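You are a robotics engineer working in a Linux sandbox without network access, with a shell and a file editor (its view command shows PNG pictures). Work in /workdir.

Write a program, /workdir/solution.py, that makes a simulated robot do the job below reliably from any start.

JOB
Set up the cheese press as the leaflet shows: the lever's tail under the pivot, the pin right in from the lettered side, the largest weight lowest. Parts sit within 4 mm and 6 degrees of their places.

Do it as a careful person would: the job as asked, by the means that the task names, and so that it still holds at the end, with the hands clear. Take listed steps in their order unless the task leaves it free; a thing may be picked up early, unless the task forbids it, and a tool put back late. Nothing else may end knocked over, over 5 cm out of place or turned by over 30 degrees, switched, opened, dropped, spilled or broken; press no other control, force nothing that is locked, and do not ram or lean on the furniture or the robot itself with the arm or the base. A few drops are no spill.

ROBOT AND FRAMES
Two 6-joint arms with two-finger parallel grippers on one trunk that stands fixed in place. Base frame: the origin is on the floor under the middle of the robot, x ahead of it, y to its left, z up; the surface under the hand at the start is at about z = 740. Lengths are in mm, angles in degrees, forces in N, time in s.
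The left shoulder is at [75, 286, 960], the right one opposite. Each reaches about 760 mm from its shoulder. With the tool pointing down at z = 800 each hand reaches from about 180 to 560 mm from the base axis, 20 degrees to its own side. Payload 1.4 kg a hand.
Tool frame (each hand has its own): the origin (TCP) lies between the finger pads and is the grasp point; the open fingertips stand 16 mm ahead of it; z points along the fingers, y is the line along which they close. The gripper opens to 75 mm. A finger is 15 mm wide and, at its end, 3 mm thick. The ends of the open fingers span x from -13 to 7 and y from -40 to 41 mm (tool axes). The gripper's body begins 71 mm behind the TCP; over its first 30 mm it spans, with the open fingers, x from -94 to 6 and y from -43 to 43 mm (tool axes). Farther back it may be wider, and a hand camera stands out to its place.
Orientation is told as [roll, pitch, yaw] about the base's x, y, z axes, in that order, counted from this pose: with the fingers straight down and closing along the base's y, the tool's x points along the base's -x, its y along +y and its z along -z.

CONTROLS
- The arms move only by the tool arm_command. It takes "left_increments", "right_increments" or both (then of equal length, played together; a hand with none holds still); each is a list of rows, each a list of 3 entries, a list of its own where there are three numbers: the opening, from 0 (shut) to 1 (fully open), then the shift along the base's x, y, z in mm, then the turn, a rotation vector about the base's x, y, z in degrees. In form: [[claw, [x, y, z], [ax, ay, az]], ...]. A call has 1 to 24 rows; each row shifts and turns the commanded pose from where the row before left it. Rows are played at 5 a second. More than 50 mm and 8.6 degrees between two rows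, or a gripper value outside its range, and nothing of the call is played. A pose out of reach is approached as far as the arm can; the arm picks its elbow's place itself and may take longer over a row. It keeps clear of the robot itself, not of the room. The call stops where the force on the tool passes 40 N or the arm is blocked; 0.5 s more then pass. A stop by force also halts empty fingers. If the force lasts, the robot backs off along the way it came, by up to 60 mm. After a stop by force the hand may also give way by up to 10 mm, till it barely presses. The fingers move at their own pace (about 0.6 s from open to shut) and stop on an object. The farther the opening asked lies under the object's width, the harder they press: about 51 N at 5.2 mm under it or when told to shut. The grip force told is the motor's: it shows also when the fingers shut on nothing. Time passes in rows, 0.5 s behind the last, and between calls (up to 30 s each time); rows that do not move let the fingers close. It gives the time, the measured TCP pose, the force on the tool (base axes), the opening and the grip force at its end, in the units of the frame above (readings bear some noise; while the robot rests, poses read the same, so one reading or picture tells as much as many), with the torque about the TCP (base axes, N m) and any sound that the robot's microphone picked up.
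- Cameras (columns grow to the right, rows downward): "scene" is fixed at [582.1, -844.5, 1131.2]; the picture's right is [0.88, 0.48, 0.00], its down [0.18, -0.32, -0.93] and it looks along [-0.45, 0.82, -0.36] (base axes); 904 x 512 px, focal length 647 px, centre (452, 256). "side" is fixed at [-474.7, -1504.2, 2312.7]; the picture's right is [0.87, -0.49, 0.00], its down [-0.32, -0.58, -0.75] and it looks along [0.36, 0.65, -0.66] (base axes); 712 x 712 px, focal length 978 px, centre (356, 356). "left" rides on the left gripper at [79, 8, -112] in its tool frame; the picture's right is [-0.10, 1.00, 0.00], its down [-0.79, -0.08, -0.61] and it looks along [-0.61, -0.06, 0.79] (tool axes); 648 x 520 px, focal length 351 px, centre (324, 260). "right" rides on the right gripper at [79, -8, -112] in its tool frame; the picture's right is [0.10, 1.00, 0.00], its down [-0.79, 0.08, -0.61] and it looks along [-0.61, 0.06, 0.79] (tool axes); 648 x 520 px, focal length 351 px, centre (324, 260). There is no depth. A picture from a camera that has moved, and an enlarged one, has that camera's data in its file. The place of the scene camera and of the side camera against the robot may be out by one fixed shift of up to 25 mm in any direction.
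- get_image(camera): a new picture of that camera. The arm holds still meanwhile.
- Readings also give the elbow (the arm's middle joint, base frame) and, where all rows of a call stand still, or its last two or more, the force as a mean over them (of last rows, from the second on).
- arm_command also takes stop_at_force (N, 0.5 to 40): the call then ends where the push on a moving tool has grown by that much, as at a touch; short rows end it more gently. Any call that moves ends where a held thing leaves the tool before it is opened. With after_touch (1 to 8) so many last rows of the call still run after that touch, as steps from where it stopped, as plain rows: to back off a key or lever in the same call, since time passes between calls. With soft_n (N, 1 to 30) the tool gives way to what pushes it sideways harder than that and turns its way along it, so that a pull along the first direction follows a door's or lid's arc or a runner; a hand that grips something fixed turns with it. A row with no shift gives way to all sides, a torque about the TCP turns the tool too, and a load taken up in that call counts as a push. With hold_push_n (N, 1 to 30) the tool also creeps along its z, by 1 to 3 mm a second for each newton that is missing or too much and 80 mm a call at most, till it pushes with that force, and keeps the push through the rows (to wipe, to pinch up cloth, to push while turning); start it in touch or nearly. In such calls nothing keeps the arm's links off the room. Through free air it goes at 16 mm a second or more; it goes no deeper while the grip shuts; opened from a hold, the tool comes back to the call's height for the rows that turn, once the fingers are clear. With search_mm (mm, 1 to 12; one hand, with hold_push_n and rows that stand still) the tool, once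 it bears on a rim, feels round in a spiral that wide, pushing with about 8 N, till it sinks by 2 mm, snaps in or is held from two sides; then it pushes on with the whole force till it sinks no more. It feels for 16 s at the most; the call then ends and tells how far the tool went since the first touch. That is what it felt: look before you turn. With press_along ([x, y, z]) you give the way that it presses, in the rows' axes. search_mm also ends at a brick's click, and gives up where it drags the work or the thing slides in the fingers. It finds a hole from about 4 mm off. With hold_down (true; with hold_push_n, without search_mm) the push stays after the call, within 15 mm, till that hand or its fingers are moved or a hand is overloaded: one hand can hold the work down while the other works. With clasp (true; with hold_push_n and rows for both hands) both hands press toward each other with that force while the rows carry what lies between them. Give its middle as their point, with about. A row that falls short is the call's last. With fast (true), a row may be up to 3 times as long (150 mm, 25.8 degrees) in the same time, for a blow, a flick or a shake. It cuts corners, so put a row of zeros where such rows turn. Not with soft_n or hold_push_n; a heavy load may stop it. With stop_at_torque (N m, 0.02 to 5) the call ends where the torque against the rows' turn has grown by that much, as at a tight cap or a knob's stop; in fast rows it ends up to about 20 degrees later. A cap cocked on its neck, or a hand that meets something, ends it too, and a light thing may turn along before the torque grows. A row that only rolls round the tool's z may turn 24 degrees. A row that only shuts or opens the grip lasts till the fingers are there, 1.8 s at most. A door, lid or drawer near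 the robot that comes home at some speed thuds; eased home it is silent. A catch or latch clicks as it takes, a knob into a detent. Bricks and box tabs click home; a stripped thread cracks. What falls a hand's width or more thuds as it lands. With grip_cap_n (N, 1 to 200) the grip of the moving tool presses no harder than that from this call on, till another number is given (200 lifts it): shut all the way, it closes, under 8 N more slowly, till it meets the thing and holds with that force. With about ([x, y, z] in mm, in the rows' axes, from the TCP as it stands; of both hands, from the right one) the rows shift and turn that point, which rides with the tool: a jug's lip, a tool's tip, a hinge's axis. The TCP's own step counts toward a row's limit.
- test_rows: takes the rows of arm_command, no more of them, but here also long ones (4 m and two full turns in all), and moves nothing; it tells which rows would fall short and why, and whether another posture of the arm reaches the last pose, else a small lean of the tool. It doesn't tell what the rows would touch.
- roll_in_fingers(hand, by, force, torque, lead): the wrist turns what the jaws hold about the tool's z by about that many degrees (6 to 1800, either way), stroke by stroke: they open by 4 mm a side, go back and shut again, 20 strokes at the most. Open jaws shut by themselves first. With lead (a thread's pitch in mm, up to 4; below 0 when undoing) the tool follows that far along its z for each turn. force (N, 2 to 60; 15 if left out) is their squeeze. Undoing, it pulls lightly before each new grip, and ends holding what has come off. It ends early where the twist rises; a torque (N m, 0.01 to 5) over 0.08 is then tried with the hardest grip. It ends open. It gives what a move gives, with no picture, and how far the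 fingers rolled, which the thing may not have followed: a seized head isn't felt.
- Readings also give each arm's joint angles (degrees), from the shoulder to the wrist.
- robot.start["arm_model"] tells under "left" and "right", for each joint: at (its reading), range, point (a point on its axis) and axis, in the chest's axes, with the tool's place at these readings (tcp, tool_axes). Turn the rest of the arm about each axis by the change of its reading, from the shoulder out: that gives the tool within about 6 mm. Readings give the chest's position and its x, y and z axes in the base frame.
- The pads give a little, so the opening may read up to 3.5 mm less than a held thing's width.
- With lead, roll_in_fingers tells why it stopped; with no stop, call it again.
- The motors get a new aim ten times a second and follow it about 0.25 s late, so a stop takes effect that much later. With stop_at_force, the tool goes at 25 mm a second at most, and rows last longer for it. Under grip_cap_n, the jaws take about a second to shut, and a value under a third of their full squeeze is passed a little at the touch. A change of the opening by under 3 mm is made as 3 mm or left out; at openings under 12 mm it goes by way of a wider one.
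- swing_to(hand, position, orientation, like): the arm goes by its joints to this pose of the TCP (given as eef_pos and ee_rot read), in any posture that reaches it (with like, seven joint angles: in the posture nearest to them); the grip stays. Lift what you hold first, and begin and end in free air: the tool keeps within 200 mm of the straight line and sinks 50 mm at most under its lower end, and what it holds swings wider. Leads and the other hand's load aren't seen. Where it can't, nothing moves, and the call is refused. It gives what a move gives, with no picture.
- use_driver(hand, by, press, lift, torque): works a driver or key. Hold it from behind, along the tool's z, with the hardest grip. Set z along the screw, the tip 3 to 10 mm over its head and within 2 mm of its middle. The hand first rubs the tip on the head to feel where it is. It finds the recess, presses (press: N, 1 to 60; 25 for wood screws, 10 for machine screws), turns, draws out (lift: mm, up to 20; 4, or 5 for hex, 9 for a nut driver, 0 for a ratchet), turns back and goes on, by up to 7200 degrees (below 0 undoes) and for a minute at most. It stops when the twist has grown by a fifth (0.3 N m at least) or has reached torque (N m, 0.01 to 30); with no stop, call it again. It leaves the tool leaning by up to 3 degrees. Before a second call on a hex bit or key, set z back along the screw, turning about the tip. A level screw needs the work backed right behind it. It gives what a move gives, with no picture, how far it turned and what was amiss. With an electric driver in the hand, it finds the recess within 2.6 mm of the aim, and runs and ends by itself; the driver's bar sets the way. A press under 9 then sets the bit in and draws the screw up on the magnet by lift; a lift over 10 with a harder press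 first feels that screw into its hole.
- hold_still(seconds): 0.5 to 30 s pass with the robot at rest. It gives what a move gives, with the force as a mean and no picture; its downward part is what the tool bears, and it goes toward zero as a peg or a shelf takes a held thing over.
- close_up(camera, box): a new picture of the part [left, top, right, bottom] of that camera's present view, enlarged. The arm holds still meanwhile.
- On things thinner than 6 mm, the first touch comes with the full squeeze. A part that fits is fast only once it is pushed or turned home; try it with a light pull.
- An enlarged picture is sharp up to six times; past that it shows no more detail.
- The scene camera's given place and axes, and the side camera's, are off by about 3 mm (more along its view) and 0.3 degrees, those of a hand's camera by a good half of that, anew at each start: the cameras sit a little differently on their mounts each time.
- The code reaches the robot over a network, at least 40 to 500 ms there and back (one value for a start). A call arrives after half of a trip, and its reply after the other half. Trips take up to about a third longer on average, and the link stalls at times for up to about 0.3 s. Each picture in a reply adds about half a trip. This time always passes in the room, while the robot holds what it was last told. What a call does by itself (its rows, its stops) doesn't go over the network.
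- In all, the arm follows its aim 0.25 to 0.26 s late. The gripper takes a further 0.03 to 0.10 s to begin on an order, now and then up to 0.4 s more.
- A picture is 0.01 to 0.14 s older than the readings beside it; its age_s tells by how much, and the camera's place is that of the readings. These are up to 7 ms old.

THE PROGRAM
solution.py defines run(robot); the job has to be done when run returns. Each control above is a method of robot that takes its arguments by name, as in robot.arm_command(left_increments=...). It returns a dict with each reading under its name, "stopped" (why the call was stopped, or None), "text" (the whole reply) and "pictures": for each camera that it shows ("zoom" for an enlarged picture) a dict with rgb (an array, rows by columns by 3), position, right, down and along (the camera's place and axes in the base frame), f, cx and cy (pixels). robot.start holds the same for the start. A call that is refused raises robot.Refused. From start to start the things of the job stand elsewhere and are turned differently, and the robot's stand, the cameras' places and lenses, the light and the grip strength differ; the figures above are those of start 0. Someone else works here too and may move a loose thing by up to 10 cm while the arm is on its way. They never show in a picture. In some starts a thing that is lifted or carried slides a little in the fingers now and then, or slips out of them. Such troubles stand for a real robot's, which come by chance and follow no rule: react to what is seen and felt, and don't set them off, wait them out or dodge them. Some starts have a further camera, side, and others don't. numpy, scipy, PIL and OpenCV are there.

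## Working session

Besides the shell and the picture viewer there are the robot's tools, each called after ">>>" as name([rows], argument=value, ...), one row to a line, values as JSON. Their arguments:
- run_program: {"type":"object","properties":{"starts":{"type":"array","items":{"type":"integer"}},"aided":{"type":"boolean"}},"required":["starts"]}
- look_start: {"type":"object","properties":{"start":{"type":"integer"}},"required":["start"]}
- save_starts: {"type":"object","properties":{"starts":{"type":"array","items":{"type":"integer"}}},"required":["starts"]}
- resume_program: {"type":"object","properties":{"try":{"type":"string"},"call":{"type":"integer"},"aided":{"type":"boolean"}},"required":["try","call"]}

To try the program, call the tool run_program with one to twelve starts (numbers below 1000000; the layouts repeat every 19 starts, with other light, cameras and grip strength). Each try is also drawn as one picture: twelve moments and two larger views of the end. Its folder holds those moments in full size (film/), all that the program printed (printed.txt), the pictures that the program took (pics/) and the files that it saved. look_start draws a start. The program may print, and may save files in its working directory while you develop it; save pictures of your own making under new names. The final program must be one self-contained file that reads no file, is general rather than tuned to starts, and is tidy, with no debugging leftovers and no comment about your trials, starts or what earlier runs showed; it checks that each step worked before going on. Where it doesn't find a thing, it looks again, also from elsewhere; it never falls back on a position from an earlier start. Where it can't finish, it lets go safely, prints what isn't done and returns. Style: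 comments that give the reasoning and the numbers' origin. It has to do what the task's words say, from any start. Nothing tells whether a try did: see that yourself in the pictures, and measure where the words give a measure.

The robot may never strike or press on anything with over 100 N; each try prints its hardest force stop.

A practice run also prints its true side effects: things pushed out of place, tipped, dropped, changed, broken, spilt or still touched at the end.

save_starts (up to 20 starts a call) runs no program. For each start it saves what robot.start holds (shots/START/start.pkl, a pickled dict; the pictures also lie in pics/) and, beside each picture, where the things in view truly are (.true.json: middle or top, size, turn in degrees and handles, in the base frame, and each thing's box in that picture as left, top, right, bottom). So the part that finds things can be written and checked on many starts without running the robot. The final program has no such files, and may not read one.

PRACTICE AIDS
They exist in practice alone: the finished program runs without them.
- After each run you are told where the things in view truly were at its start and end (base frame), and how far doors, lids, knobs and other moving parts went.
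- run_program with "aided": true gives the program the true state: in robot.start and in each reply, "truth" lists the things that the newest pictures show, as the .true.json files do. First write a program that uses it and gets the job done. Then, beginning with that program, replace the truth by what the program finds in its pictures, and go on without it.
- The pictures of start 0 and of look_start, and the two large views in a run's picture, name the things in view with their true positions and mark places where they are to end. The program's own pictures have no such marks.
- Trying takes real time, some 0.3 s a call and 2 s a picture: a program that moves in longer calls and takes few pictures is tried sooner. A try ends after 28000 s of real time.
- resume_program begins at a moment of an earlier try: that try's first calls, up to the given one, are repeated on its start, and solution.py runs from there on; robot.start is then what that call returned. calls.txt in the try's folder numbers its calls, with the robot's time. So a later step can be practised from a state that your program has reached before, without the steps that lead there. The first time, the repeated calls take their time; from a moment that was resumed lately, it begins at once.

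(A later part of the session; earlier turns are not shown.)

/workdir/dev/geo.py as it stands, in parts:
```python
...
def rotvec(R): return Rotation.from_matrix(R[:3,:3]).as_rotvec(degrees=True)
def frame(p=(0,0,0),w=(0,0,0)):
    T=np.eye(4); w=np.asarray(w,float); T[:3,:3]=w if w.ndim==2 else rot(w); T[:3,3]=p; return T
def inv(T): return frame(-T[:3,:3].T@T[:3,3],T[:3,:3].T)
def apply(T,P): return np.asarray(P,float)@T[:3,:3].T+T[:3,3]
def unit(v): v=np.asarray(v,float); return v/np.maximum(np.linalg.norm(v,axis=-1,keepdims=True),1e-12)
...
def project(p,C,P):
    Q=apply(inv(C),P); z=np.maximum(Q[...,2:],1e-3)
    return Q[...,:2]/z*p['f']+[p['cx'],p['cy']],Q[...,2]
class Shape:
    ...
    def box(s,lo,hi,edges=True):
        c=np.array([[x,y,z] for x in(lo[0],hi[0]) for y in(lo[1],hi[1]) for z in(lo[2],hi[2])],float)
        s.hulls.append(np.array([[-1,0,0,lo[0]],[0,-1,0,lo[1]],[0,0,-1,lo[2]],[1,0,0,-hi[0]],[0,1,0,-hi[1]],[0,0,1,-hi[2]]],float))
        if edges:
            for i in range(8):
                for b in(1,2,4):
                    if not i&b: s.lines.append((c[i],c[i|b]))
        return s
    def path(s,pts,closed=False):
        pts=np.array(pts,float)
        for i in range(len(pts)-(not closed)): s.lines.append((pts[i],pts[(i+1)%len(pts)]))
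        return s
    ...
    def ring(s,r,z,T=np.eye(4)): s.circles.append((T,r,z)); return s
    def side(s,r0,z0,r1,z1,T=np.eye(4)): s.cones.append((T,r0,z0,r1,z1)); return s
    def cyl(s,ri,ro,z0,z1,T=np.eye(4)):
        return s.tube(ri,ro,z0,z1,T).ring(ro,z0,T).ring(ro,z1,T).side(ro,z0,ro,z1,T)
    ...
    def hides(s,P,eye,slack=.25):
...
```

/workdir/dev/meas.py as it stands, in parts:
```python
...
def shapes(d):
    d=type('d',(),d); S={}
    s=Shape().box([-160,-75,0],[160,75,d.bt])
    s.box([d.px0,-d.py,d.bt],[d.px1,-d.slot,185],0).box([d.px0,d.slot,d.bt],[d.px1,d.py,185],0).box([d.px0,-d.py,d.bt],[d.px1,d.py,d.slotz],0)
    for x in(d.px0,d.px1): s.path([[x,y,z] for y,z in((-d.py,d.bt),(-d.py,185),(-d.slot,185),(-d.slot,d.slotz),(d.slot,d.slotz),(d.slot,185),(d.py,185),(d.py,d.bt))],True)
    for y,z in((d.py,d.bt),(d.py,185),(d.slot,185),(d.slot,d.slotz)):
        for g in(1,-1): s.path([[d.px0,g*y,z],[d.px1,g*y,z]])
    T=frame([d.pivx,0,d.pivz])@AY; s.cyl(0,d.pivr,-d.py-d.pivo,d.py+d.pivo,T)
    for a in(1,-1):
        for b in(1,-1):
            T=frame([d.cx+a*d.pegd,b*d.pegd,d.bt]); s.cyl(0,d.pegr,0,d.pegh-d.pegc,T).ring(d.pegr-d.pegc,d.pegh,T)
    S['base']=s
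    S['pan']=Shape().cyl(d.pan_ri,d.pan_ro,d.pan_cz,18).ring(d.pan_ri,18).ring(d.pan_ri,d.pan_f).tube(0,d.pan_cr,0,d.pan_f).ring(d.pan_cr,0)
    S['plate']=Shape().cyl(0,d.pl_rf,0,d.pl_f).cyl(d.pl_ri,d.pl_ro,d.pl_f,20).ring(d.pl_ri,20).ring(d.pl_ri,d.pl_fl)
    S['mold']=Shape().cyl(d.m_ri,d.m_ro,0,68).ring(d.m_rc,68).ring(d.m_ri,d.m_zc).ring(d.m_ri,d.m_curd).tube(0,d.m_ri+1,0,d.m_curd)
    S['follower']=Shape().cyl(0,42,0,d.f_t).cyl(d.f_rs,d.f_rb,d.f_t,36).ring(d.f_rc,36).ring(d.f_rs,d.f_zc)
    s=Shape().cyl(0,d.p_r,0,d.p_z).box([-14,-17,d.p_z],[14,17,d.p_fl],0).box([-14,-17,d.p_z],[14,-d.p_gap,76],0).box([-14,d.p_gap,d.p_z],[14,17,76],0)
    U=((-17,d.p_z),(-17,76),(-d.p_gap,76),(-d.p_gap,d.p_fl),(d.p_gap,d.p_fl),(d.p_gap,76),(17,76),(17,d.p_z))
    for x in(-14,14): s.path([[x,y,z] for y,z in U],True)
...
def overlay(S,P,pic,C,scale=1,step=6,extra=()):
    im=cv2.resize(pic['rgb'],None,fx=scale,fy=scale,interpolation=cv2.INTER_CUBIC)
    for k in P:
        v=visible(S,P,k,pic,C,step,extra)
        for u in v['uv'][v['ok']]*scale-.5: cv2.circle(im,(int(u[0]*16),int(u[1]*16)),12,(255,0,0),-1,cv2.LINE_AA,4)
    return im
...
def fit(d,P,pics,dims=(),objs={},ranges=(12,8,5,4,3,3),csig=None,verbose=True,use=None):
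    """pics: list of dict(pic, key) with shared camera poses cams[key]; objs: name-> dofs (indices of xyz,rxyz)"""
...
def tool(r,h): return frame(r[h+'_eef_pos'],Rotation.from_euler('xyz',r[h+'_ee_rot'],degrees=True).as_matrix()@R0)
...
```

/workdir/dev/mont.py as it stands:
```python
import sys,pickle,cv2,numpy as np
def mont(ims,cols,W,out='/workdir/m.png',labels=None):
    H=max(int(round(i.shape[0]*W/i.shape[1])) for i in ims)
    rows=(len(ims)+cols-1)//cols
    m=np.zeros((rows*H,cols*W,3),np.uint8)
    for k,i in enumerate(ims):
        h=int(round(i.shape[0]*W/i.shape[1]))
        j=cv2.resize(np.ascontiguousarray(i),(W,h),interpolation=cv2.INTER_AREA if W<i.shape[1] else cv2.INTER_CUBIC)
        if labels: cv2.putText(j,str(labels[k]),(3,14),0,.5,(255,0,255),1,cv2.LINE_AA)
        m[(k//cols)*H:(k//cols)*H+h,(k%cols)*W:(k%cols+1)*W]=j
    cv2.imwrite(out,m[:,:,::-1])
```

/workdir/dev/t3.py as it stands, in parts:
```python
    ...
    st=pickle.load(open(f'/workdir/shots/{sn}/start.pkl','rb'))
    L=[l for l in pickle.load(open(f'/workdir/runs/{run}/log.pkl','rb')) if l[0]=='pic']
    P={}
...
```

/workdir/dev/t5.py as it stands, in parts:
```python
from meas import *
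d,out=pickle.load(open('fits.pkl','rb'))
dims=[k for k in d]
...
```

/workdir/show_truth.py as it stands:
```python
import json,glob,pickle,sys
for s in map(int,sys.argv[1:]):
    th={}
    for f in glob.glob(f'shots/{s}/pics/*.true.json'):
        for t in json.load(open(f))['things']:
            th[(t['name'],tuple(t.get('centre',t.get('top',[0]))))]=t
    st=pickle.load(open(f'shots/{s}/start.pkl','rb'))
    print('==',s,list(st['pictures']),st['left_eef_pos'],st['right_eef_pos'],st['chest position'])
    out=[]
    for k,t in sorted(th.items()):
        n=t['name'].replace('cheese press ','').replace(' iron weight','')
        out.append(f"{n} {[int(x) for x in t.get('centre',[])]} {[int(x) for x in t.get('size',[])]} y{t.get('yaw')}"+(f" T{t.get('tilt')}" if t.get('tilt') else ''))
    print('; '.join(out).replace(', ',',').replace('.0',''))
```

View /workdir/m.png

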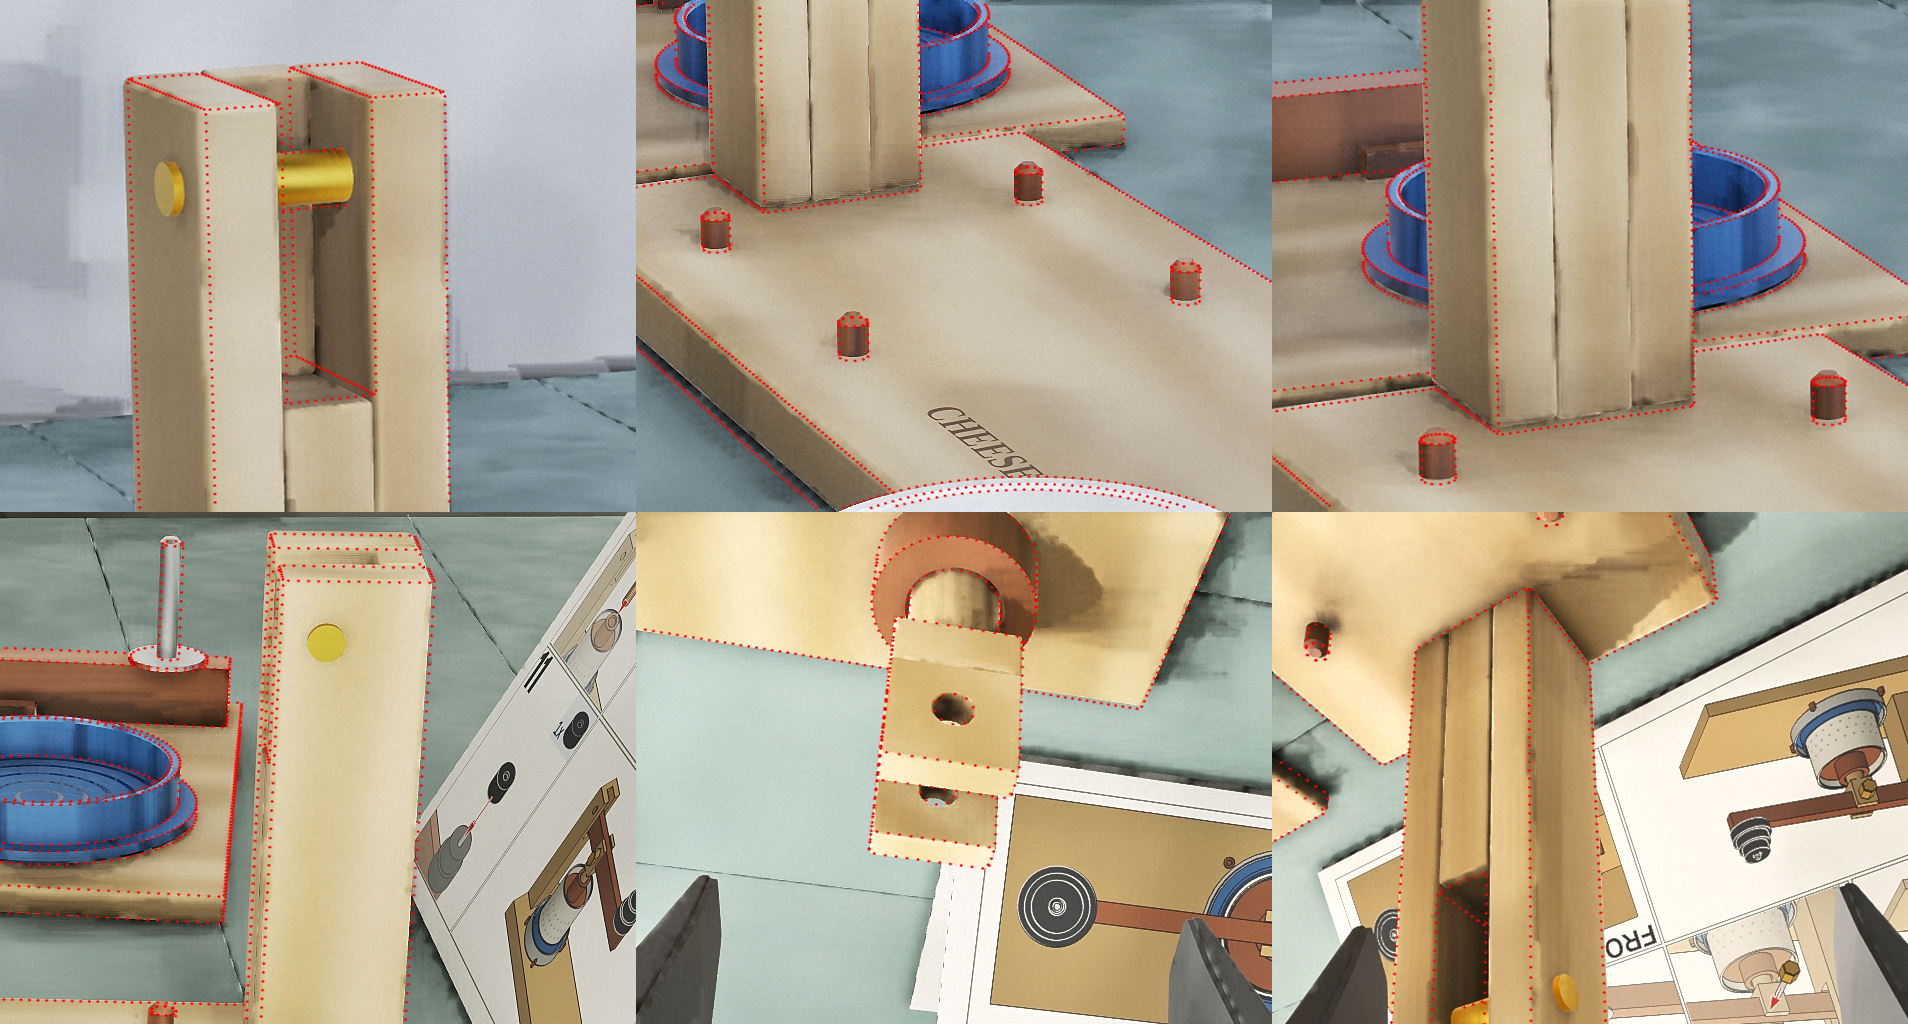

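```bash
cd /workdir/dev; cat > t7.py <<'E'
from meas import *
from scipy.optimize import least_squares
np.set_printoptions(suppress=True,linewidth=160,precision=2)
d,out=pickle.load(open('fits2.pkl','rb'))
J=[0,1,3,4,5,6]
def fk(m,q,chest):
    T=frame(chest); fr=[]
    for j,a in zip(J,q):
        p=np.array(m['point'][j]); ax=unit(m['axis'][j]); fr.append((apply(T,p),T[:3,:3]@ax))
        T=T@frame(p,ax*(a-m['at'][j]))@frame(-p)
    return T@frame(m['tcp'],Rotation.from_matrix(np.array(m['tool_axes']).T).as_matrix()),fr
for run,P0,pics in out[1:]:
    st=pickle.load(open(f"/workdir/shots/{run.split('start')[1]}/start.pkl",'rb'))
    for h in('left','right'):
        Q=[p for p in pics if p.get('hand')==h and p['f']<400]; m=st['arm_model'][h]
        qs=[np.array(p['read'][h+'_joint angles'])[J] for p in Q]; ch=st['chest position']
        F=[fk(m,q,ch) for q in qs]
        M=inv(tool(Q[0]['read'],h))@Q[0]['C0']
        def tau(T,fr):
            ms=[(fr[2][0]*.5+fr[1][0]*.5,1.4),(fr[3][0]*.5+fr[2][0]*.5,1.),(fr[4][0],.5),(apply(T,[-40,0,-110]),.9)]; first=[2,3,4,6]
            return np.array([sum(np.cross(c-fr[j][0],[0,0,-9.81e-3*mm])@fr[j][1] for (c,mm),k in zip(ms,first) if j<k) for j in range(6)])
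        TA=np.array([tau(*f) for f in F])
        FR=np.array([[ (np.cross(a,f[0][:3,3]-o)@p['read'][h+'_wrist_force'])/1000+a@p['read'][h+'_torque'] for o,a in f[1]] for f,p in zip(F,Q)])
        def res(x,mode):
            r=[]
            for q,p,f,ta,fr in zip(qs,Q,F,TA,FR):
                dq=x[:6]+(x[12:18]*ta if 't' in mode else 0)+(x[24:30]*np.radians(q-[0,30,80,60,90,0]) if 'g' in mode else 0)+(x[30:36]*np.tanh(fr/np.median(abs(FR),0)*2) if 'f' in mode else 0)
                T=fk(m,q+dq,ch)[0]@inv(f[0])@tool(p['read'],h)
                C=(frame(x[18:21],x[21:24]) if 'b' in mode else np.eye(4))@T@M@frame(x[6:9],x[9:12])
                E=inv(C)@p['C']; Tt=inv(M)[:3,3]+[0,0,40]
                r.append(np.r_[C[:3,:3]@(apply(E,Tt)-Tt),C[:3,:3]@rotvec(E)*4])
            return np.array(r)
        print(run,h,len(Q))
        for mode in('','b','t','g','tg','tgf','tgfb'):
            pr=np.r_[[3]*6,[1.5]*3,[.2]*3,[.5]*6,[3]*3,[.5]*3,[2]*6,[.5]*6]
            s=least_squares(lambda x:np.r_[res(x,mode).ravel(),x/pr],np.zeros(36),loss='soft_l1')
            r=res(s.x,mode); print('  ',mode,'%.0f'%s.cost,'mad',np.median(abs(r),0)*1.5/[1,1,1,4,4,4],*(['\n q',s.x[:6],'m',s.x[6:12],'t',s.x[12:18],'\n g',s.x[24:30],'f',s.x[30:36]] if mode=='tgf' else []))
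E
python3 t7.py | sed 's/  */ /g'
```

```text
004_start14 left 19
 73 mad [1.18 1.99 1.97 0.23 0.21 0.17]
 b 39 mad [0.77 1.28 0.51 0.14 0.17 0.16]
 t 64 mad [0.89 2.12 0.98 0.14 0.22 0.17]
 g 56 mad [1.14 1.59 1.04 0.22 0.25 0.37]
 tg 56 mad [1.18 1.6 0.93 0.22 0.23 0.38]
 tgf 51 mad [1.12 1.37 1.01 0.22 0.21 0.33] 
 q [-0.76 -0.92 0.59 -1.48 -0.9 0.09] m [ 0.43 -0.89 -0.8 -0.15 -0.05 -0.06] t [-0. -0.12 0.25 0.08 0. -0.01] 
 g [ 0.97 1.84 -0.2 -0.23 -1.43 0.02] f [ 0.11 -0.17 0.22 -0.14 0.04 0.05]
 tgfb 31 mad [0.75 0.59 0.61 0.15 0.17 0.13]
004_start14 right 20
 210 mad [2.54 9.57 3.19 0.43 0.32 0.19]
 b 80 mad [0.24 1.06 1.03 0.33 0.34 0.15]
 t 193 mad [2.57 9.58 1.34 0.32 0.69 0.22]
 g 140 mad [1.39 1.93 1.03 0.32 0.71 0.81]
 tg 136 mad [1.02 1.6 1.02 0.38 0.67 0.81]
 tgf 133 mad [1.02 1.45 0.91 0.33 0.65 0.89] 
 q [ 0.67 4.16 -3.71 2.92 1.63 -0.74] m [-1.45 2.42 -3.03 0.29 -0.13 -0.04] t [ 0. -0.09 0.06 1.89 -0.05 -0.01] 
 g [-2.71 0.36 1.49 2.9 0.19 0.11] f [ 0.05 -0.01 -0.05 0.03 -0. -0.22]
 tgfb 73 mad [0.45 1.01 0.76 0.35 0.22 0.13]
004_start9 left 19
 29 mad [0.58 1.26 0.78 0.25 0.18 0.13]
 b 22 mad [0.38 0.69 0.54 0.15 0.15 0.15]
 t 25 mad [0.66 1.06 0.53 0.21 0.09 0.15]
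 g 22 mad [0.67 0.66 0.47 0.25 0.1 0.15]
 tg 22 mad [0.7 0.71 0.57 0.24 0.07 0.15]
 tgf 21 mad [0.74 0.66 0.59 0.25 0.08 0.11] 
 q [-0.69 -0.88 0.12 -0.9 -1.56 -2.41] m [-1.57 0.7 -1.29 -0.04 -0.23 -0.06] t [0. 0.03 0.14 0.09 0. 0. ] 
 g [ 0.21 0.34 -0. -0.1 -1.8 0.08] f [ 0.06 -0. -0.04 0.03 -0.03 -0.05]
 tgfb 16 mad [0.28 0.48 0.24 0.17 0.11 0.08]
004_start9 right 29
 82 mad [0.78 1.95 0.91 0.25 0.28 0.13]
 b 48 mad [0.44 0.71 0.46 0.13 0.17 0.11]
 t 72 mad [0.6 2. 0.53 0.26 0.1 0.11]
 g 62 mad [0.77 0.77 0.51 0.27 0.14 0.13]
 tg 61 mad [0.76 0.8 0.47 0.26 0.1 0.13]
 tgf 59 mad [0.63 0.74 0.29 0.21 0.1 0.15] 
 q [ 0.57 -2.56 1.31 -1.22 1.47 1.07] m [-0.79 -0.4 0.89 0. -0.05 -0. ] t [-0. 0.18 -0.07 0.22 -0.01 0.01] 
 g [ 0.49 -0.49 0.15 0.22 -0.47 -0.11] f [-0. -0.02 -0.01 0.01 0.09 0.05]
 tgfb 43 mad [0.28 0.64 0.22 0.11 0.12 0.07]
```

```bash
cd /workdir/dev; sed -i "s/for mode in('','b','t','g','tg','tgf','tgfb')/for mode in('b','bt','btg','btf')/; s/\[3\]\*3,\[.5\]\*3,\[2\]/[30]*3,[.1]*3,[2]/; s/if mode=='tgf' else/if mode=='btf' else/; s/'\\\\n g',s.x\[24:30\]/'\\\\n b',s.x[18:24]/" t7.py; python3 t7.py | sed 's/  */ /g'
```

```text
004_start14 left 19
 b 41 mad [0.8 1.21 0.62 0.22 0.18 0.16]
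 bt 40 mad [0.86 1.05 0.63 0.22 0.19 0.16]
 btg 36 mad [0.77 0.74 0.67 0.23 0.17 0.21]
 btf 35 mad [0.8 0.83 0.57 0.19 0.16 0.15] 
 q [-0.27 -0.49 -0.56 -1.02 -0.81 0.54] m [ 0.19 0.03 -1.94 -0.13 -0.06 -0.06] t [ 0. 0.05 -0.03 0.07 0.27 -0.03] 
 b [-7.48 3.76 -1.57 0.02 -0.09 0. ] f [ 0.09 -0.05 -0.02 0.05 0.09 0.02]
004_start14 right 20
 b 73 mad [0.27 1.2 1.13 0.32 0.35 0.16]
 bt 71 mad [0.32 1.12 0.8 0.36 0.18 0.14]
 btg 69 mad [0.37 1.15 0.83 0.34 0.19 0.13]
 btf 70 mad [0.36 1.04 0.95 0.35 0.18 0.11] 
 q [ 0.5 -1.54 0.74 4.85 2.16 -0.4 ] m [-1.36 0.99 -4.01 0.03 -0.01 0.04] t [-0. 0.07 -0.1 0.44 -0.07 0.02] 
 b [ 21.54 8.6 -10.33 0.34 -0.03 0. ] f [ 0. 0.02 -0.1 0.1 -0.01 0.03]
004_start9 left 19
 b 23 mad [0.33 0.63 0.57 0.23 0.17 0.15]
 bt 21 mad [0.24 0.71 0.49 0.22 0.11 0.15]
 btg 18 mad [0.22 0.5 0.5 0.21 0.12 0.11]
 btf 20 mad [0.4 0.54 0.32 0.21 0.1 0.13] 
 q [-0.31 -0.59 -0.13 -0.93 -1.48 -2.05] m [-1.79 0.87 -1.63 -0.06 -0.23 -0.05] t [ 0. 0.06 0.11 -0.01 0.47 -0.02] 
 b [-0.26 3.21 0.18 0.03 -0.09 0. ] f [ 0.01 0.06 -0.16 0.11 0.03 -0.04]
004_start9 right 29
 b 51 mad [0.41 0.75 0.41 0.14 0.2 0.11]
 bt 49 mad [0.56 0.71 0.49 0.14 0.15 0.11]
 btg 46 mad [0.31 0.73 0.32 0.14 0.13 0.11]
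 btf 48 mad [0.45 0.65 0.33 0.17 0.17 0.13] 
 q [ 0.29 0.24 -0.08 -1.47 1.33 0.75] m [-0.76 -0.06 0.63 0.05 -0.06 -0.01] t [-0. 0.02 0.01 0.29 0.11 0.02] 
 b [-0.99 1.18 1.82 -0.03 -0.26 0. ] f [-0.01 -0. -0.05 0.04 0.06 0.01]
```

```bash
cd /workdir/dev; cat > t8.py <<'E'
from meas import *; from mont import mont
d,res=pickle.load(open('fits.pkl','rb'))
run,P,Q=res[1]
L=[l for l in pickle.load(open(f'/workdir/runs/{run}/log.pkl','rb')) if l[0]=='pic']
Cs=Q[0]['C']
def rect(i,iq,plane,val,a0,a1,b0,b1,k,grid):
    q=[q for q in Q if q.get('i')==iq][0]; T=q['C']@inv(q['C0'])@tool(q['read'],'right')
    A,B=np.meshgrid(np.arange(a0,a1,1/k),np.arange(b0,b1,1/k))
    Pp=np.stack([A,0*A+val,B] if plane=='y' else [0*A+val,A,B],-1)
    uv,_=project(L[i][3],Cs,apply(T,Pp)); uv=(uv-.5).astype(np.float32)
    im=cv2.remap(L[i][3]['rgb'],uv[...,0],uv[...,1],cv2.INTER_LINEAR)
    for a in range(-200,200,grid):
        if a0<a<a1: x=int((a-a0)*k); im[::3,x]=(255,0,0); cv2.putText(im,str(a),(x+1,10),0,.35,(255,255,0),1)
    for b in range(-300,200,grid):
        if b0<b<b1: y=int((b-b0)*k); im[y,::3]=(255,0,0); cv2.putText(im,str(b),(1,y-1),0,.35,(255,255,0),1)
    print(i,apply(inv(T),Cs[:3,3]).round())
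    return im
mont([rect(3,5,'y',0,-140,120,-230,30,2.4,20),rect(3,5,'y',-40,-110,20,-100,30,4.8,10),rect(9,11,'x',7,-65,65,-100,30,4.8,10)],3,624)
E
python3 t8.py
cd ..; cat > solution.py <<'E'
import sys; sys.path.insert(0,'/workdir/dev')
from explore import *
from meas import frame,apply,unit,inv,rotvec,tool
J=[0,1,3,4,5,6]
def fk(m,q,chest):
    T=frame(chest)
    for j,a in zip(J,q):
        p=np.array(m['point'][j]); ax=unit(m['axis'][j])
        T=T@frame(p,ax*(a-m['at'][j]))@frame(-p)
    return T@frame(m['tcp'],Rot.from_matrix(np.array(m['tool_axes']).T).as_matrix())
def run(robot):
    h='right'; m=robot.start['arm_model'][h]; ch=robot.start['chest position']
    log=[]; st={'q':np.array(m['at'])[J]}
    def rows(qs,tag,**kw):
        R=[]
        for q in qs:
            A=fk(m,st['q'],ch); B=fk(m,q,ch); st['q']=np.array(q,float)
            R.append([1,list(B[:3,3]-A[:3,3]),list(rotvec(B@inv(A)))])
        r=robot.arm_command(right_increments=R,**kw); log.append((tag,st['q'].copy(),fk(m,st['q'],ch),{k:v for k,v in r.items() if k!='pictures'})); return r
    q0=np.array([15,35,75,45,100,30.]); rows(list(np.linspace(st['q'],q0,21)[1:]),'go')
    for i in range(4): rows([q0],'wait')
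    for j in range(6):
        e=np.eye(6)[j]*(.15 if j<3 else .3)
        for s in [1]*10+[-1]*14+[1]*4: rows([st['q']+s*e],f'j{j}')
    rng=np.random.default_rng(0)
    for k in range(6):
        q1=q0+rng.uniform(-8,8,6); rows(list(np.linspace(st['q'],q1,9)[1:]),'go')
        rows([q1],'wait'); r=robot.hold_still(seconds=3); log.append(('still',q1,fk(m,q1,ch),r))
        rows([q1+np.array([.8,.8,.8,1.4,1.4,1.4])*a for a in (1,1,-.8,-.8,.6,.6,-.45,-.45,.3,.3,-.15,-.15,0)],'dither')
    pickle.dump(log,open('log.pkl','wb'))
E
```

```text
3 [-155. -516. -264.]
3 [-155. -516. -264.]
9 [ 516. -150. -268.]
```

View /workdir/m.png

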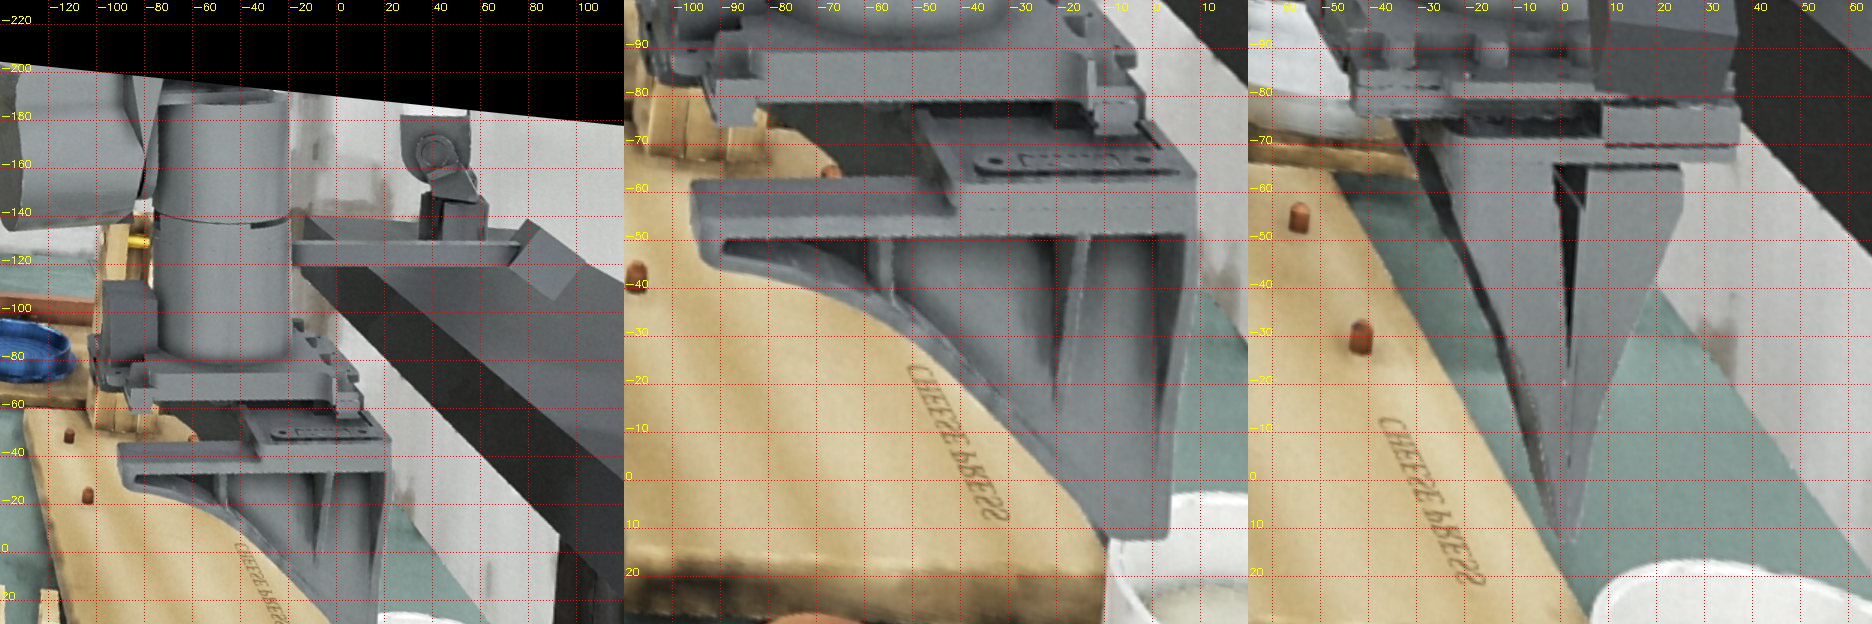

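>>> run_program(starts=[9])

```text
start 9: the program ran to its end; ended at 197 s after 197 calls; force stops 0; side effects: none; picture: runs/005_start9/film.png
truly, at the start (base frame, mm): cheese press base middle [430.0, -45.0, 832.0], turned -87.0 degrees; whey pan middle [322.0, 238.0, 759.0], turned -91.0 degrees; draining plate middle [477.0, 236.0, 760.0], turned -91.0 degrees; cheese mold middle [320.0, -310.0, 784.0], turned -90.0 degrees; curd follower middle [435.0, -305.0, 768.0], turned -90.0 degrees; forked plunger middle [528.0, -335.0, 788.0], turned 19.0 degrees; press lever middle [398.0, 352.0, 787.0], turned -1.0 degrees; plunger pin middle [307.0, -417.0, 759.0], turned -90.0 degrees; large iron weight middle [385.0, -417.0, 757.0], turned -90.0 degrees; medium iron weight middle [457.0, -404.0, 757.0], turned 77.0 degrees; small iron weight middle [528.0, -413.0, 757.0], turned -94.0 degrees; cheese press parts board middle [398.0, 267.0, 749.0], turned -91.0 degrees; cheese press parts board middle [405.0, -355.0, 752.0], turned -90.0 degrees
truly, at the end (base frame, mm): cheese press base middle [430.0, -45.0, 832.0], turned -87.0 degrees; whey pan middle [322.0, 238.0, 759.0], turned -91.0 degrees; draining plate middle [477.0, 236.0, 760.0], turned -91.0 degrees; cheese mold middle [320.0, -310.0, 784.0], turned -90.0 degrees; curd follower middle [435.0, -305.0, 768.0], turned -90.0 degrees; forked plunger middle [528.0, -335.0, 788.0], turned 19.0 degrees; press lever middle [398.0, 352.0, 787.0], turned -1.0 degrees; plunger pin middle [307.0, -417.0, 759.0], turned -90.0 degrees; large iron weight middle [385.0, -417.0, 757.0], turned -90.0 degrees; medium iron weight middle [457.0, -404.0, 757.0], turned 77.0 degrees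; small iron weight middle [528.0, -413.0, 757.0], turned -94.0 degrees; cheese press leaflet middle [684.0, -80.0, 873.0], turned -95.0 degrees; cheese press parts board middle [405.0, -355.0, 752.0], turned -90.0 degrees; cheese press parts board middle [398.0, 267.0, 749.0], turned -91.0 degrees
```

```bash
cd /workdir/dev; cat > t9.py <<'E'
from meas import *
np.set_printoptions(suppress=True,linewidth=200,precision=2)
L=pickle.load(open('/workdir/runs/005_start9/log.pkl','rb')); J=[0,1,3,4,5,6]
for j in range(6):
    e=np.array([np.array(r['right_joint angles'])[J]-q for t,q,T,r in L if t==f'j{j}'])
    print(j,' '.join('%d'%round(v*100) for v in e[:,j]),'| others moved',np.ptp(e,axis=0).round(1))
for t,q,T,r in L:
    if t[0]!='j': print(t,r['t'],(np.array(r['right_joint angles'])[J]-q).round(2),(tool(r,'right')[:3,3]-T[:3,3]).round(1),r['right_wrist_force'])
E
python3 t9.py | sed 's/  */ /g'
```

```text
0 -15 -20 -5 10 5 0 -15 -10 -15 -10 -5 -10 5 0 5 10 5 20 25 20 15 20 5 0 5 -10 -5 0 | others moved [0.5 0.3 0.9 0.4 0.2 0.2]
1 -15 -30 -45 -50 -35 -40 -35 -50 -45 -20 -5 10 25 30 45 60 55 30 45 60 75 30 25 50 35 20 5 -10 | others moved [0.2 1.2 1. 0.2 0.1 0. ]
2 -5 0 25 30 -5 10 35 50 45 20 -5 0 5 -10 15 0 5 10 -5 10 -15 30 25 -10 -25 10 25 20 | others moved [0.1 0.2 0.7 0.1 0.1 0. ]
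3 -40 -70 -30 -60 -50 -50 -70 -60 -80 -60 -10 30 60 70 90 80 70 40 70 40 50 80 60 60 30 -10 -40 -50 | others moved [0.2 0.3 1.1 1.7 0.1 0.1]
4 -30 -60 -50 -70 -70 -60 -60 -50 -70 -70 -30 -10 20 30 60 70 80 70 60 70 60 70 70 80 20 0 -30 -50 | others moved [0.3 0.1 0.5 0.2 1.5 0.1]
5 -40 -40 -60 -60 -70 -80 -80 -60 -50 -80 -50 -20 10 30 50 80 60 80 60 80 50 80 60 80 50 20 0 -30 | others moved [0.2 0.1 0.6 0.1 0.3 1.6]
go 4.6 [-0.1 -0.3 0.3 1. -0.6 -1.1] [-5.3 -1. 0.4] [-6.5, -2.0, -1.4]
wait 5.4 [-0.1 -0.3 0.3 0.3 -0.3 -0.4] [-2.8 -1. 0.7] [1.8, 0.7, 0.9]
wait 6.1 [-0.1 -0.3 0.4 0.2 -0.3 -0.4] [-2.5 -0.9 0.7] [1.4, -0.2, 1.9]
wait 6.9 [-0.1 -0.3 0.4 0.2 -0.3 -0.4] [-2.5 -0.9 0.6] [1.4, 0.9, 1.0]
wait 7.7 [-0.1 -0.3 0.4 0.2 -0.3 -0.4] [-2.6 -1. 0.6] [0.9, 1.4, 1.7]
go 140.6 [-0.09 0.38 0.34 0.54 -0.71 -0.8 ] [-3. -0.3 -7.1] [0.4, -0.1, -1.9]
wait 141.3 [-0.09 0.38 0.24 0.54 -0.61 -0.7 ] [-2.7 0.1 -6.1] [-0.2, -0.4, -2.2]
still 144.9 [ 0.01 0.38 0.14 0.54 -0.61 -0.7 ] [-2.5 0.3 -5.4] [1.6, 0.6, -1.4]
dither 148.2 [ 0.01 0.08 0.14 -0.06 -0.01 0.1 ] [-0.3 0.2 -1. ] [4.8, 2.0, 1.9]
go 150.4 [-0.01 -0.17 -0.2 -0.76 0.15 0.76] [4.5 1.3 2.7] [0.2, 0.6, 1.8]
wait 151.2 [-0.01 -0.17 0.1 -0.56 0.15 0.46] [2.6 0.5 1.6] [0.9, 2.2, 1.5]
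still 154.8 [-0.01 -0.17 0.1 -0.56 0.15 0.46] [2.4 0.4 1.3] [1.4, -0.4, 1.0]
dither 158.0 [-0.11 0.03 0. -0.06 0.05 0.16] [ 0.5 -0.5 0. ] [-3.6, -1.4, -0.7]
go 160.2 [-0.02 0.16 0.33 0.49 -0.51 -0.76] [-3.6 -0.6 -4.1] [6.5, 2.5, 1.3]
wait 160.9 [-0.02 0.16 0.33 0.39 -0.41 -0.56] [-2.7 -0.3 -3.2] [5.5, 1.4, 1.0]
still 164.5 [-0.02 0.06 0.33 0.29 -0.41 -0.56] [-2.8 -0.3 -3.1] [4.6, 1.1, 0.6]
dither 167.7 [-0.02 -0.04 0.03 -0.11 -0.11 -0.16] [0.1 0.3 0.4] [0.1, -0.5, 0.2]
go 169.8 [ 0. -0.46 0.45 0.61 0.37 -0.66] [-4.1 -2.5 0.3] [-7.5, -1.4, -1.2]
wait 170.6 [ 0. -0.46 0.45 0.61 0.27 -0.66] [-3.9 -2.2 0.4] [-6.9, -1.9, -0.7]
still 174.2 [ 0. -0.46 0.35 0.61 0.27 -0.66] [-3.7 -2.1 0.5] [-5.6, -1.5, -1.2]
dither 177.5 [ 0. -0.06 -0.25 0.21 -0.03 0.04] [ 0. -0.2 2.2] [0.1, -0.1, 0.9]
go 179.6 [-0.05 0.26 -0.16 -0.59 -0.17 -0.21] [ 3. 0.8 -0.7] [5.9, 1.1, -0.3]
wait 180.4 [-0.05 0.16 -0.16 -0.39 -0.17 -0.21] [ 2.1 0.5 -0.6] [5.9, 1.4, -1.6]
still 183.9 [-0.05 0.16 -0.06 -0.39 -0.17 -0.11] [ 1.9 0.5 -0.5] [4.3, 1.3, -1.0]
dither 187.1 [-0.15 -0.04 -0.16 0.01 0.03 -0.01] [ 0.7 -0.7 0.6] [1.9, 0.5, 1.0]
go 189.3 [-0.12 0.08 -0.16 0.76 0.39 0.64] [-1.8 -2.4 -0.1] [-4.1, -0.8, -1.5]
wait 190.1 [-0.12 0.08 -0.26 0.76 0.29 0.54] [-1.6 -2.1 0.1] [-5.7, -2.2, -1.8]
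still 193.6 [-0.12 0.08 -0.36 0.76 0.29 0.54] [-1.4 -2. 0.4] [-3.3, -1.2, -0.4]
dither 197.0 [-0.02 0.08 0.34 0.26 -0.01 -0.06] [-2.3 -0.8 -2.8] [0.7, 0.2, -2.5]
```

```bash
cd /workdir/dev; python3 - <<'E'
import re
s=open('meas.py').read()
a=s.index("    s.box([d.px0,-d.py,d.bt],[d.px1,-d.slot,185],0)"); b=s.index("    T=frame([d.pivx,0,d.pivz])")
s=s[:a]+'''    s.box([d.px0,-d.py,d.bt],[d.px1,-d.slot,185],0).box([d.px0,d.slot,d.bt],[d.px1,d.py,185],0).box([d.px0,-d.py,d.bt],[d.px1,d.py,d.slotz],0).box([d.px0,-d.py,d.bt],[d.back,d.py,185],0)
    s.path([[x,y,185] for x,y in((d.px0,-d.py),(d.px1,-d.py),(d.px1,-d.slot),(d.back,-d.slot),(d.back,d.slot),(d.px1,d.slot),(d.px1,d.py),(d.px0,d.py))],True)
    s.path([[d.px1,-d.slot,d.slotz],[d.px1,d.slot,d.slotz]])
    for g in(1,-1):
        for x,y in((d.px0,d.py),(d.px1,d.py),(d.px1,d.slot)): s.path([[x,g*y,d.bt],[x,g*y,185]])
'''+s[b:]
s=s.replace("s.cyl(0,d.pivr,-d.py-d.pivo,d.py+d.pivo,T)","s.ring(d.pivr,-d.py-d.pivo,T).ring(d.pivr,d.py+d.pivo,T).side(d.pivr2,-d.slot,d.pivr2,d.slot,T)")
s=s.replace("s.cyl(0,d.pegr,0,d.pegh-d.pegc,T).ring(d.pegr-d.pegc,d.pegh,T)","s.cyl(0,d.pegr,0,d.pegh,T).ring(d.pegr-2,d.pegh+2,T)")
s=s.replace("Shape().box([-160,-75,0],[160,75,d.bt])","Shape().box([-160,-75,0],[160,75,d.bt],0).path([[-160,-75,d.bt],[160,-75,d.bt],[160,75,d.bt],[-160,75,d.bt]],True)")
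open('meas.py','w').write(s)
E
cat > t10.py <<'E'
from meas import *; from mont import mont
d,res=pickle.load(open('fits2.pkl','rb'))
d.update(back=-149,pivr2=5.5,pivr=5,pivo=1,py=24.5,slot=9.5,px0=-160,px1=-120,bt=20,pegh=9,cx=-50,pivx=-134)
ims=[]
for run,P,Q in res[::-1]:
    Q=[q for q in Q if q['f']>400 or q.get('i',0)%2==0]
    fit(d,P,Q,objs={'base':(0,1,5)},ranges=(5,4),verbose=False)
    fit(d,P,Q,dims='bt px0 px1 py slot slotz back pivx pivz pivr pivr2 pivo cx pegd pegr pegh l_hx l_sx l_tx l_w l_sr'.split(),objs={'base':(0,1,5),'lever':(0,1,5)},ranges=(6,5,4,3,3))
    S=shapes(d)
    if run=='004_start9': ims+=[overlay(S,P,Q[i],Q[i]['C'],step=9)[:,200:712] for i in(1,2)]
    if run=='003_start4': ims+=[overlay(S,P,Q[7],Q[7]['C'],step=9)[:,100:612]]
mont(ims,3,560)
E
python3 t10.py | sed 's/([0-9.]*)//g'
cat > t11.py <<'E'
from meas import *; import json
d,res=pickle.load(open('fits.pkl','rb')); S=shapes(d)
a=np.linspace(0,6.28,12); c=lambda r,z:np.c_[r*np.cos(a),r*np.sin(a),z+0*a]
pts={'pan':c(30,4),'plate':c(25,5),'mold':np.r_[c(45,68),c(46.6,45)],'follower':c(32,12),'plunger':[[0,12,76],[0,-12,76],[8,12,76],[-8,-12,76]],'lever':[[x,0,24] for x in range(-120,90,20)],'pin':[[9,0,9],[5,0,9],[13,0,9]],'large':c(18,14),'small':c(13,14),'base':[[x,y,20] for x in(40,90,130) for y in(-20,20,50)],'boardR':[[x,y,10] for x in(5,90) for y in(-100,-50,0,50,100)]}
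acc={}
for run,P0,Q in res:
  for q in Q:
    if q['f']>800: continue
    P=q.get('P',P0); L=cv2.cvtColor(cv2.GaussianBlur(q['rgb'],(0,0),1).astype(np.float32)/255,cv2.COLOR_RGB2Lab)
    for k,p in pts.items():
        if k not in P: continue
        W=apply(P[k],p); uv,z=project(q,q['C'],W); H,Wd=L.shape[:2]; ok=(uv>2).all(1)&(uv[:,0]<Wd-2)&(uv[:,1]<H-2)
        for sh,T in [(S[n],P[n]) for n in P]+[(s,q['C']@T) for s,T in q.get('extra',[])]: ok&=~sh.hides(apply(inv(T),W),apply(inv(T),q['C'][:3,3]))
        if ok.sum()>2: acc.setdefault(k,[]).append(np.median(L[uv[ok,1].astype(int),uv[ok,0].astype(int)],0))
for k,v in acc.items(): print(k,len(v),np.percentile(v,[3,50,97],axis=0).T.round().astype(int).tolist())
E
python3 t11.py
```

```text
n 18039 w 0.52 rms 0.34 bt=20.63 px0=-160.78 px1=-120.88 py=24.46 slot=9.07 slotz=127.42 back=-148.52 pivx=-133.21 pivz=168.55 pivr=5.08 pivr2=5.02 pivo=0.91 cx=-50.53 pegd=47.37 pegr=3.91 pegh=8.56 l_hx=-49.00 l_sx=121.93 l_tx=-142.25 l_w=8.14 l_sr=4.02
n 9937 w 0.57 rms 0.32 bt=21.42 px0=-160.81 px1=-121.16 py=24.91 slot=9.06 slotz=127.26 back=-147.97 pivx=-132.72 pivz=169.25 pivr=5.88 pivr2=5.02 pivo=0.38 cx=-50.67 pegd=47.42 pegr=3.71 pegh=8.55 l_hx=-49.44 l_sx=121.83 l_tx=-142.65 l_w=8.09 l_sr=4.01
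n 20972 w 0.48 rms 0.36 bt=21.57 px0=-160.66 px1=-120.71 py=24.28 slot=8.72 slotz=127.75 back=-148.79 pivx=-133.87 pivz=168.02 pivr=5.26 pivr2=4.60 pivo=-0.50 cx=-50.21 pegd=47.53 pegr=3.95 pegh=8.74 l_hx=-49.92 l_sx=121.09 l_tx=-142.46 l_w=8.02 l_sr=4.03Traceback (most recent call last):
  File "/workdir/dev/t11.py", line 2, in <module>
    d,res=pickle.load(open('fits.pkl','rb')); S=shapes(d)
                                                ~~~~~~^^^
  File "/workdir/dev/meas.py", line 15, in shapes
    s.box([d.px0,-d.py,d.bt],[d.px1,-d.slot,185],0).box([d.px0,d.slot,d.bt],[d.px1,d.py,185],0).box([d.px0,-d.py,d.bt],[d.px1,d.py,d.slotz],0).box([d.px0,-d.py,d.bt],[d.back,d.py,185],0)
                                                                                                                                                                       ^^^^^^
AttributeError: type object 'd' has no attribute 'back'
```

View /workdir/m.png

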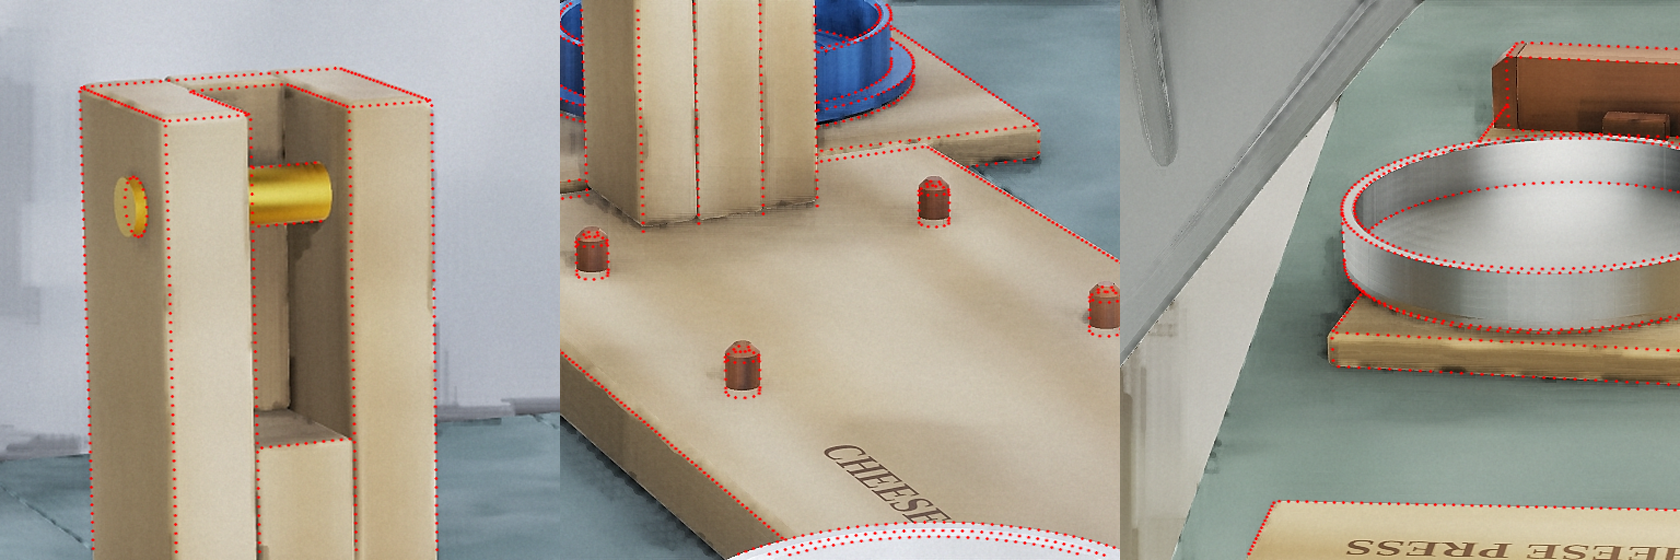

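```bash
cd /workdir/dev; sed -i "s/S=shapes(d)$/d.update(back=-149,pivr2=5); S=shapes(d)/" t11.py; python3 t11.py
```

```text
pan 33 [[53, 76, 89], [-1, 0, 1], [-7, -3, 4]]
plate 47 [[35, 40, 52], [1, 2, 7], [-37, -31, -25]]
mold 38 [[67, 88, 99], [-1, 0, 2], [-4, 2, 6]]
follower 54 [[41, 54, 69], [8, 16, 20], [9, 22, 31]]
plunger 39 [[74, 82, 93], [-2, -1, 1], [14, 23, 27]]
lever 38 [[48, 53, 74], [6, 16, 19], [13, 24, 35]]
pin 11 [[36, 54, 91], [-10, 3, 5], [35, 49, 60]]
large 35 [[40, 47, 77], [-1, 0, 1], [-11, -2, 0]]
small 46 [[34, 40, 65], [-1, 0, 1], [-11, -2, 1]]
base 48 [[70, 80, 90], [-1, 0, 2], [12, 18, 26]]
boardR 41 [[74, 80, 90], [-1, 0, 2], [11, 19, 24]]
```

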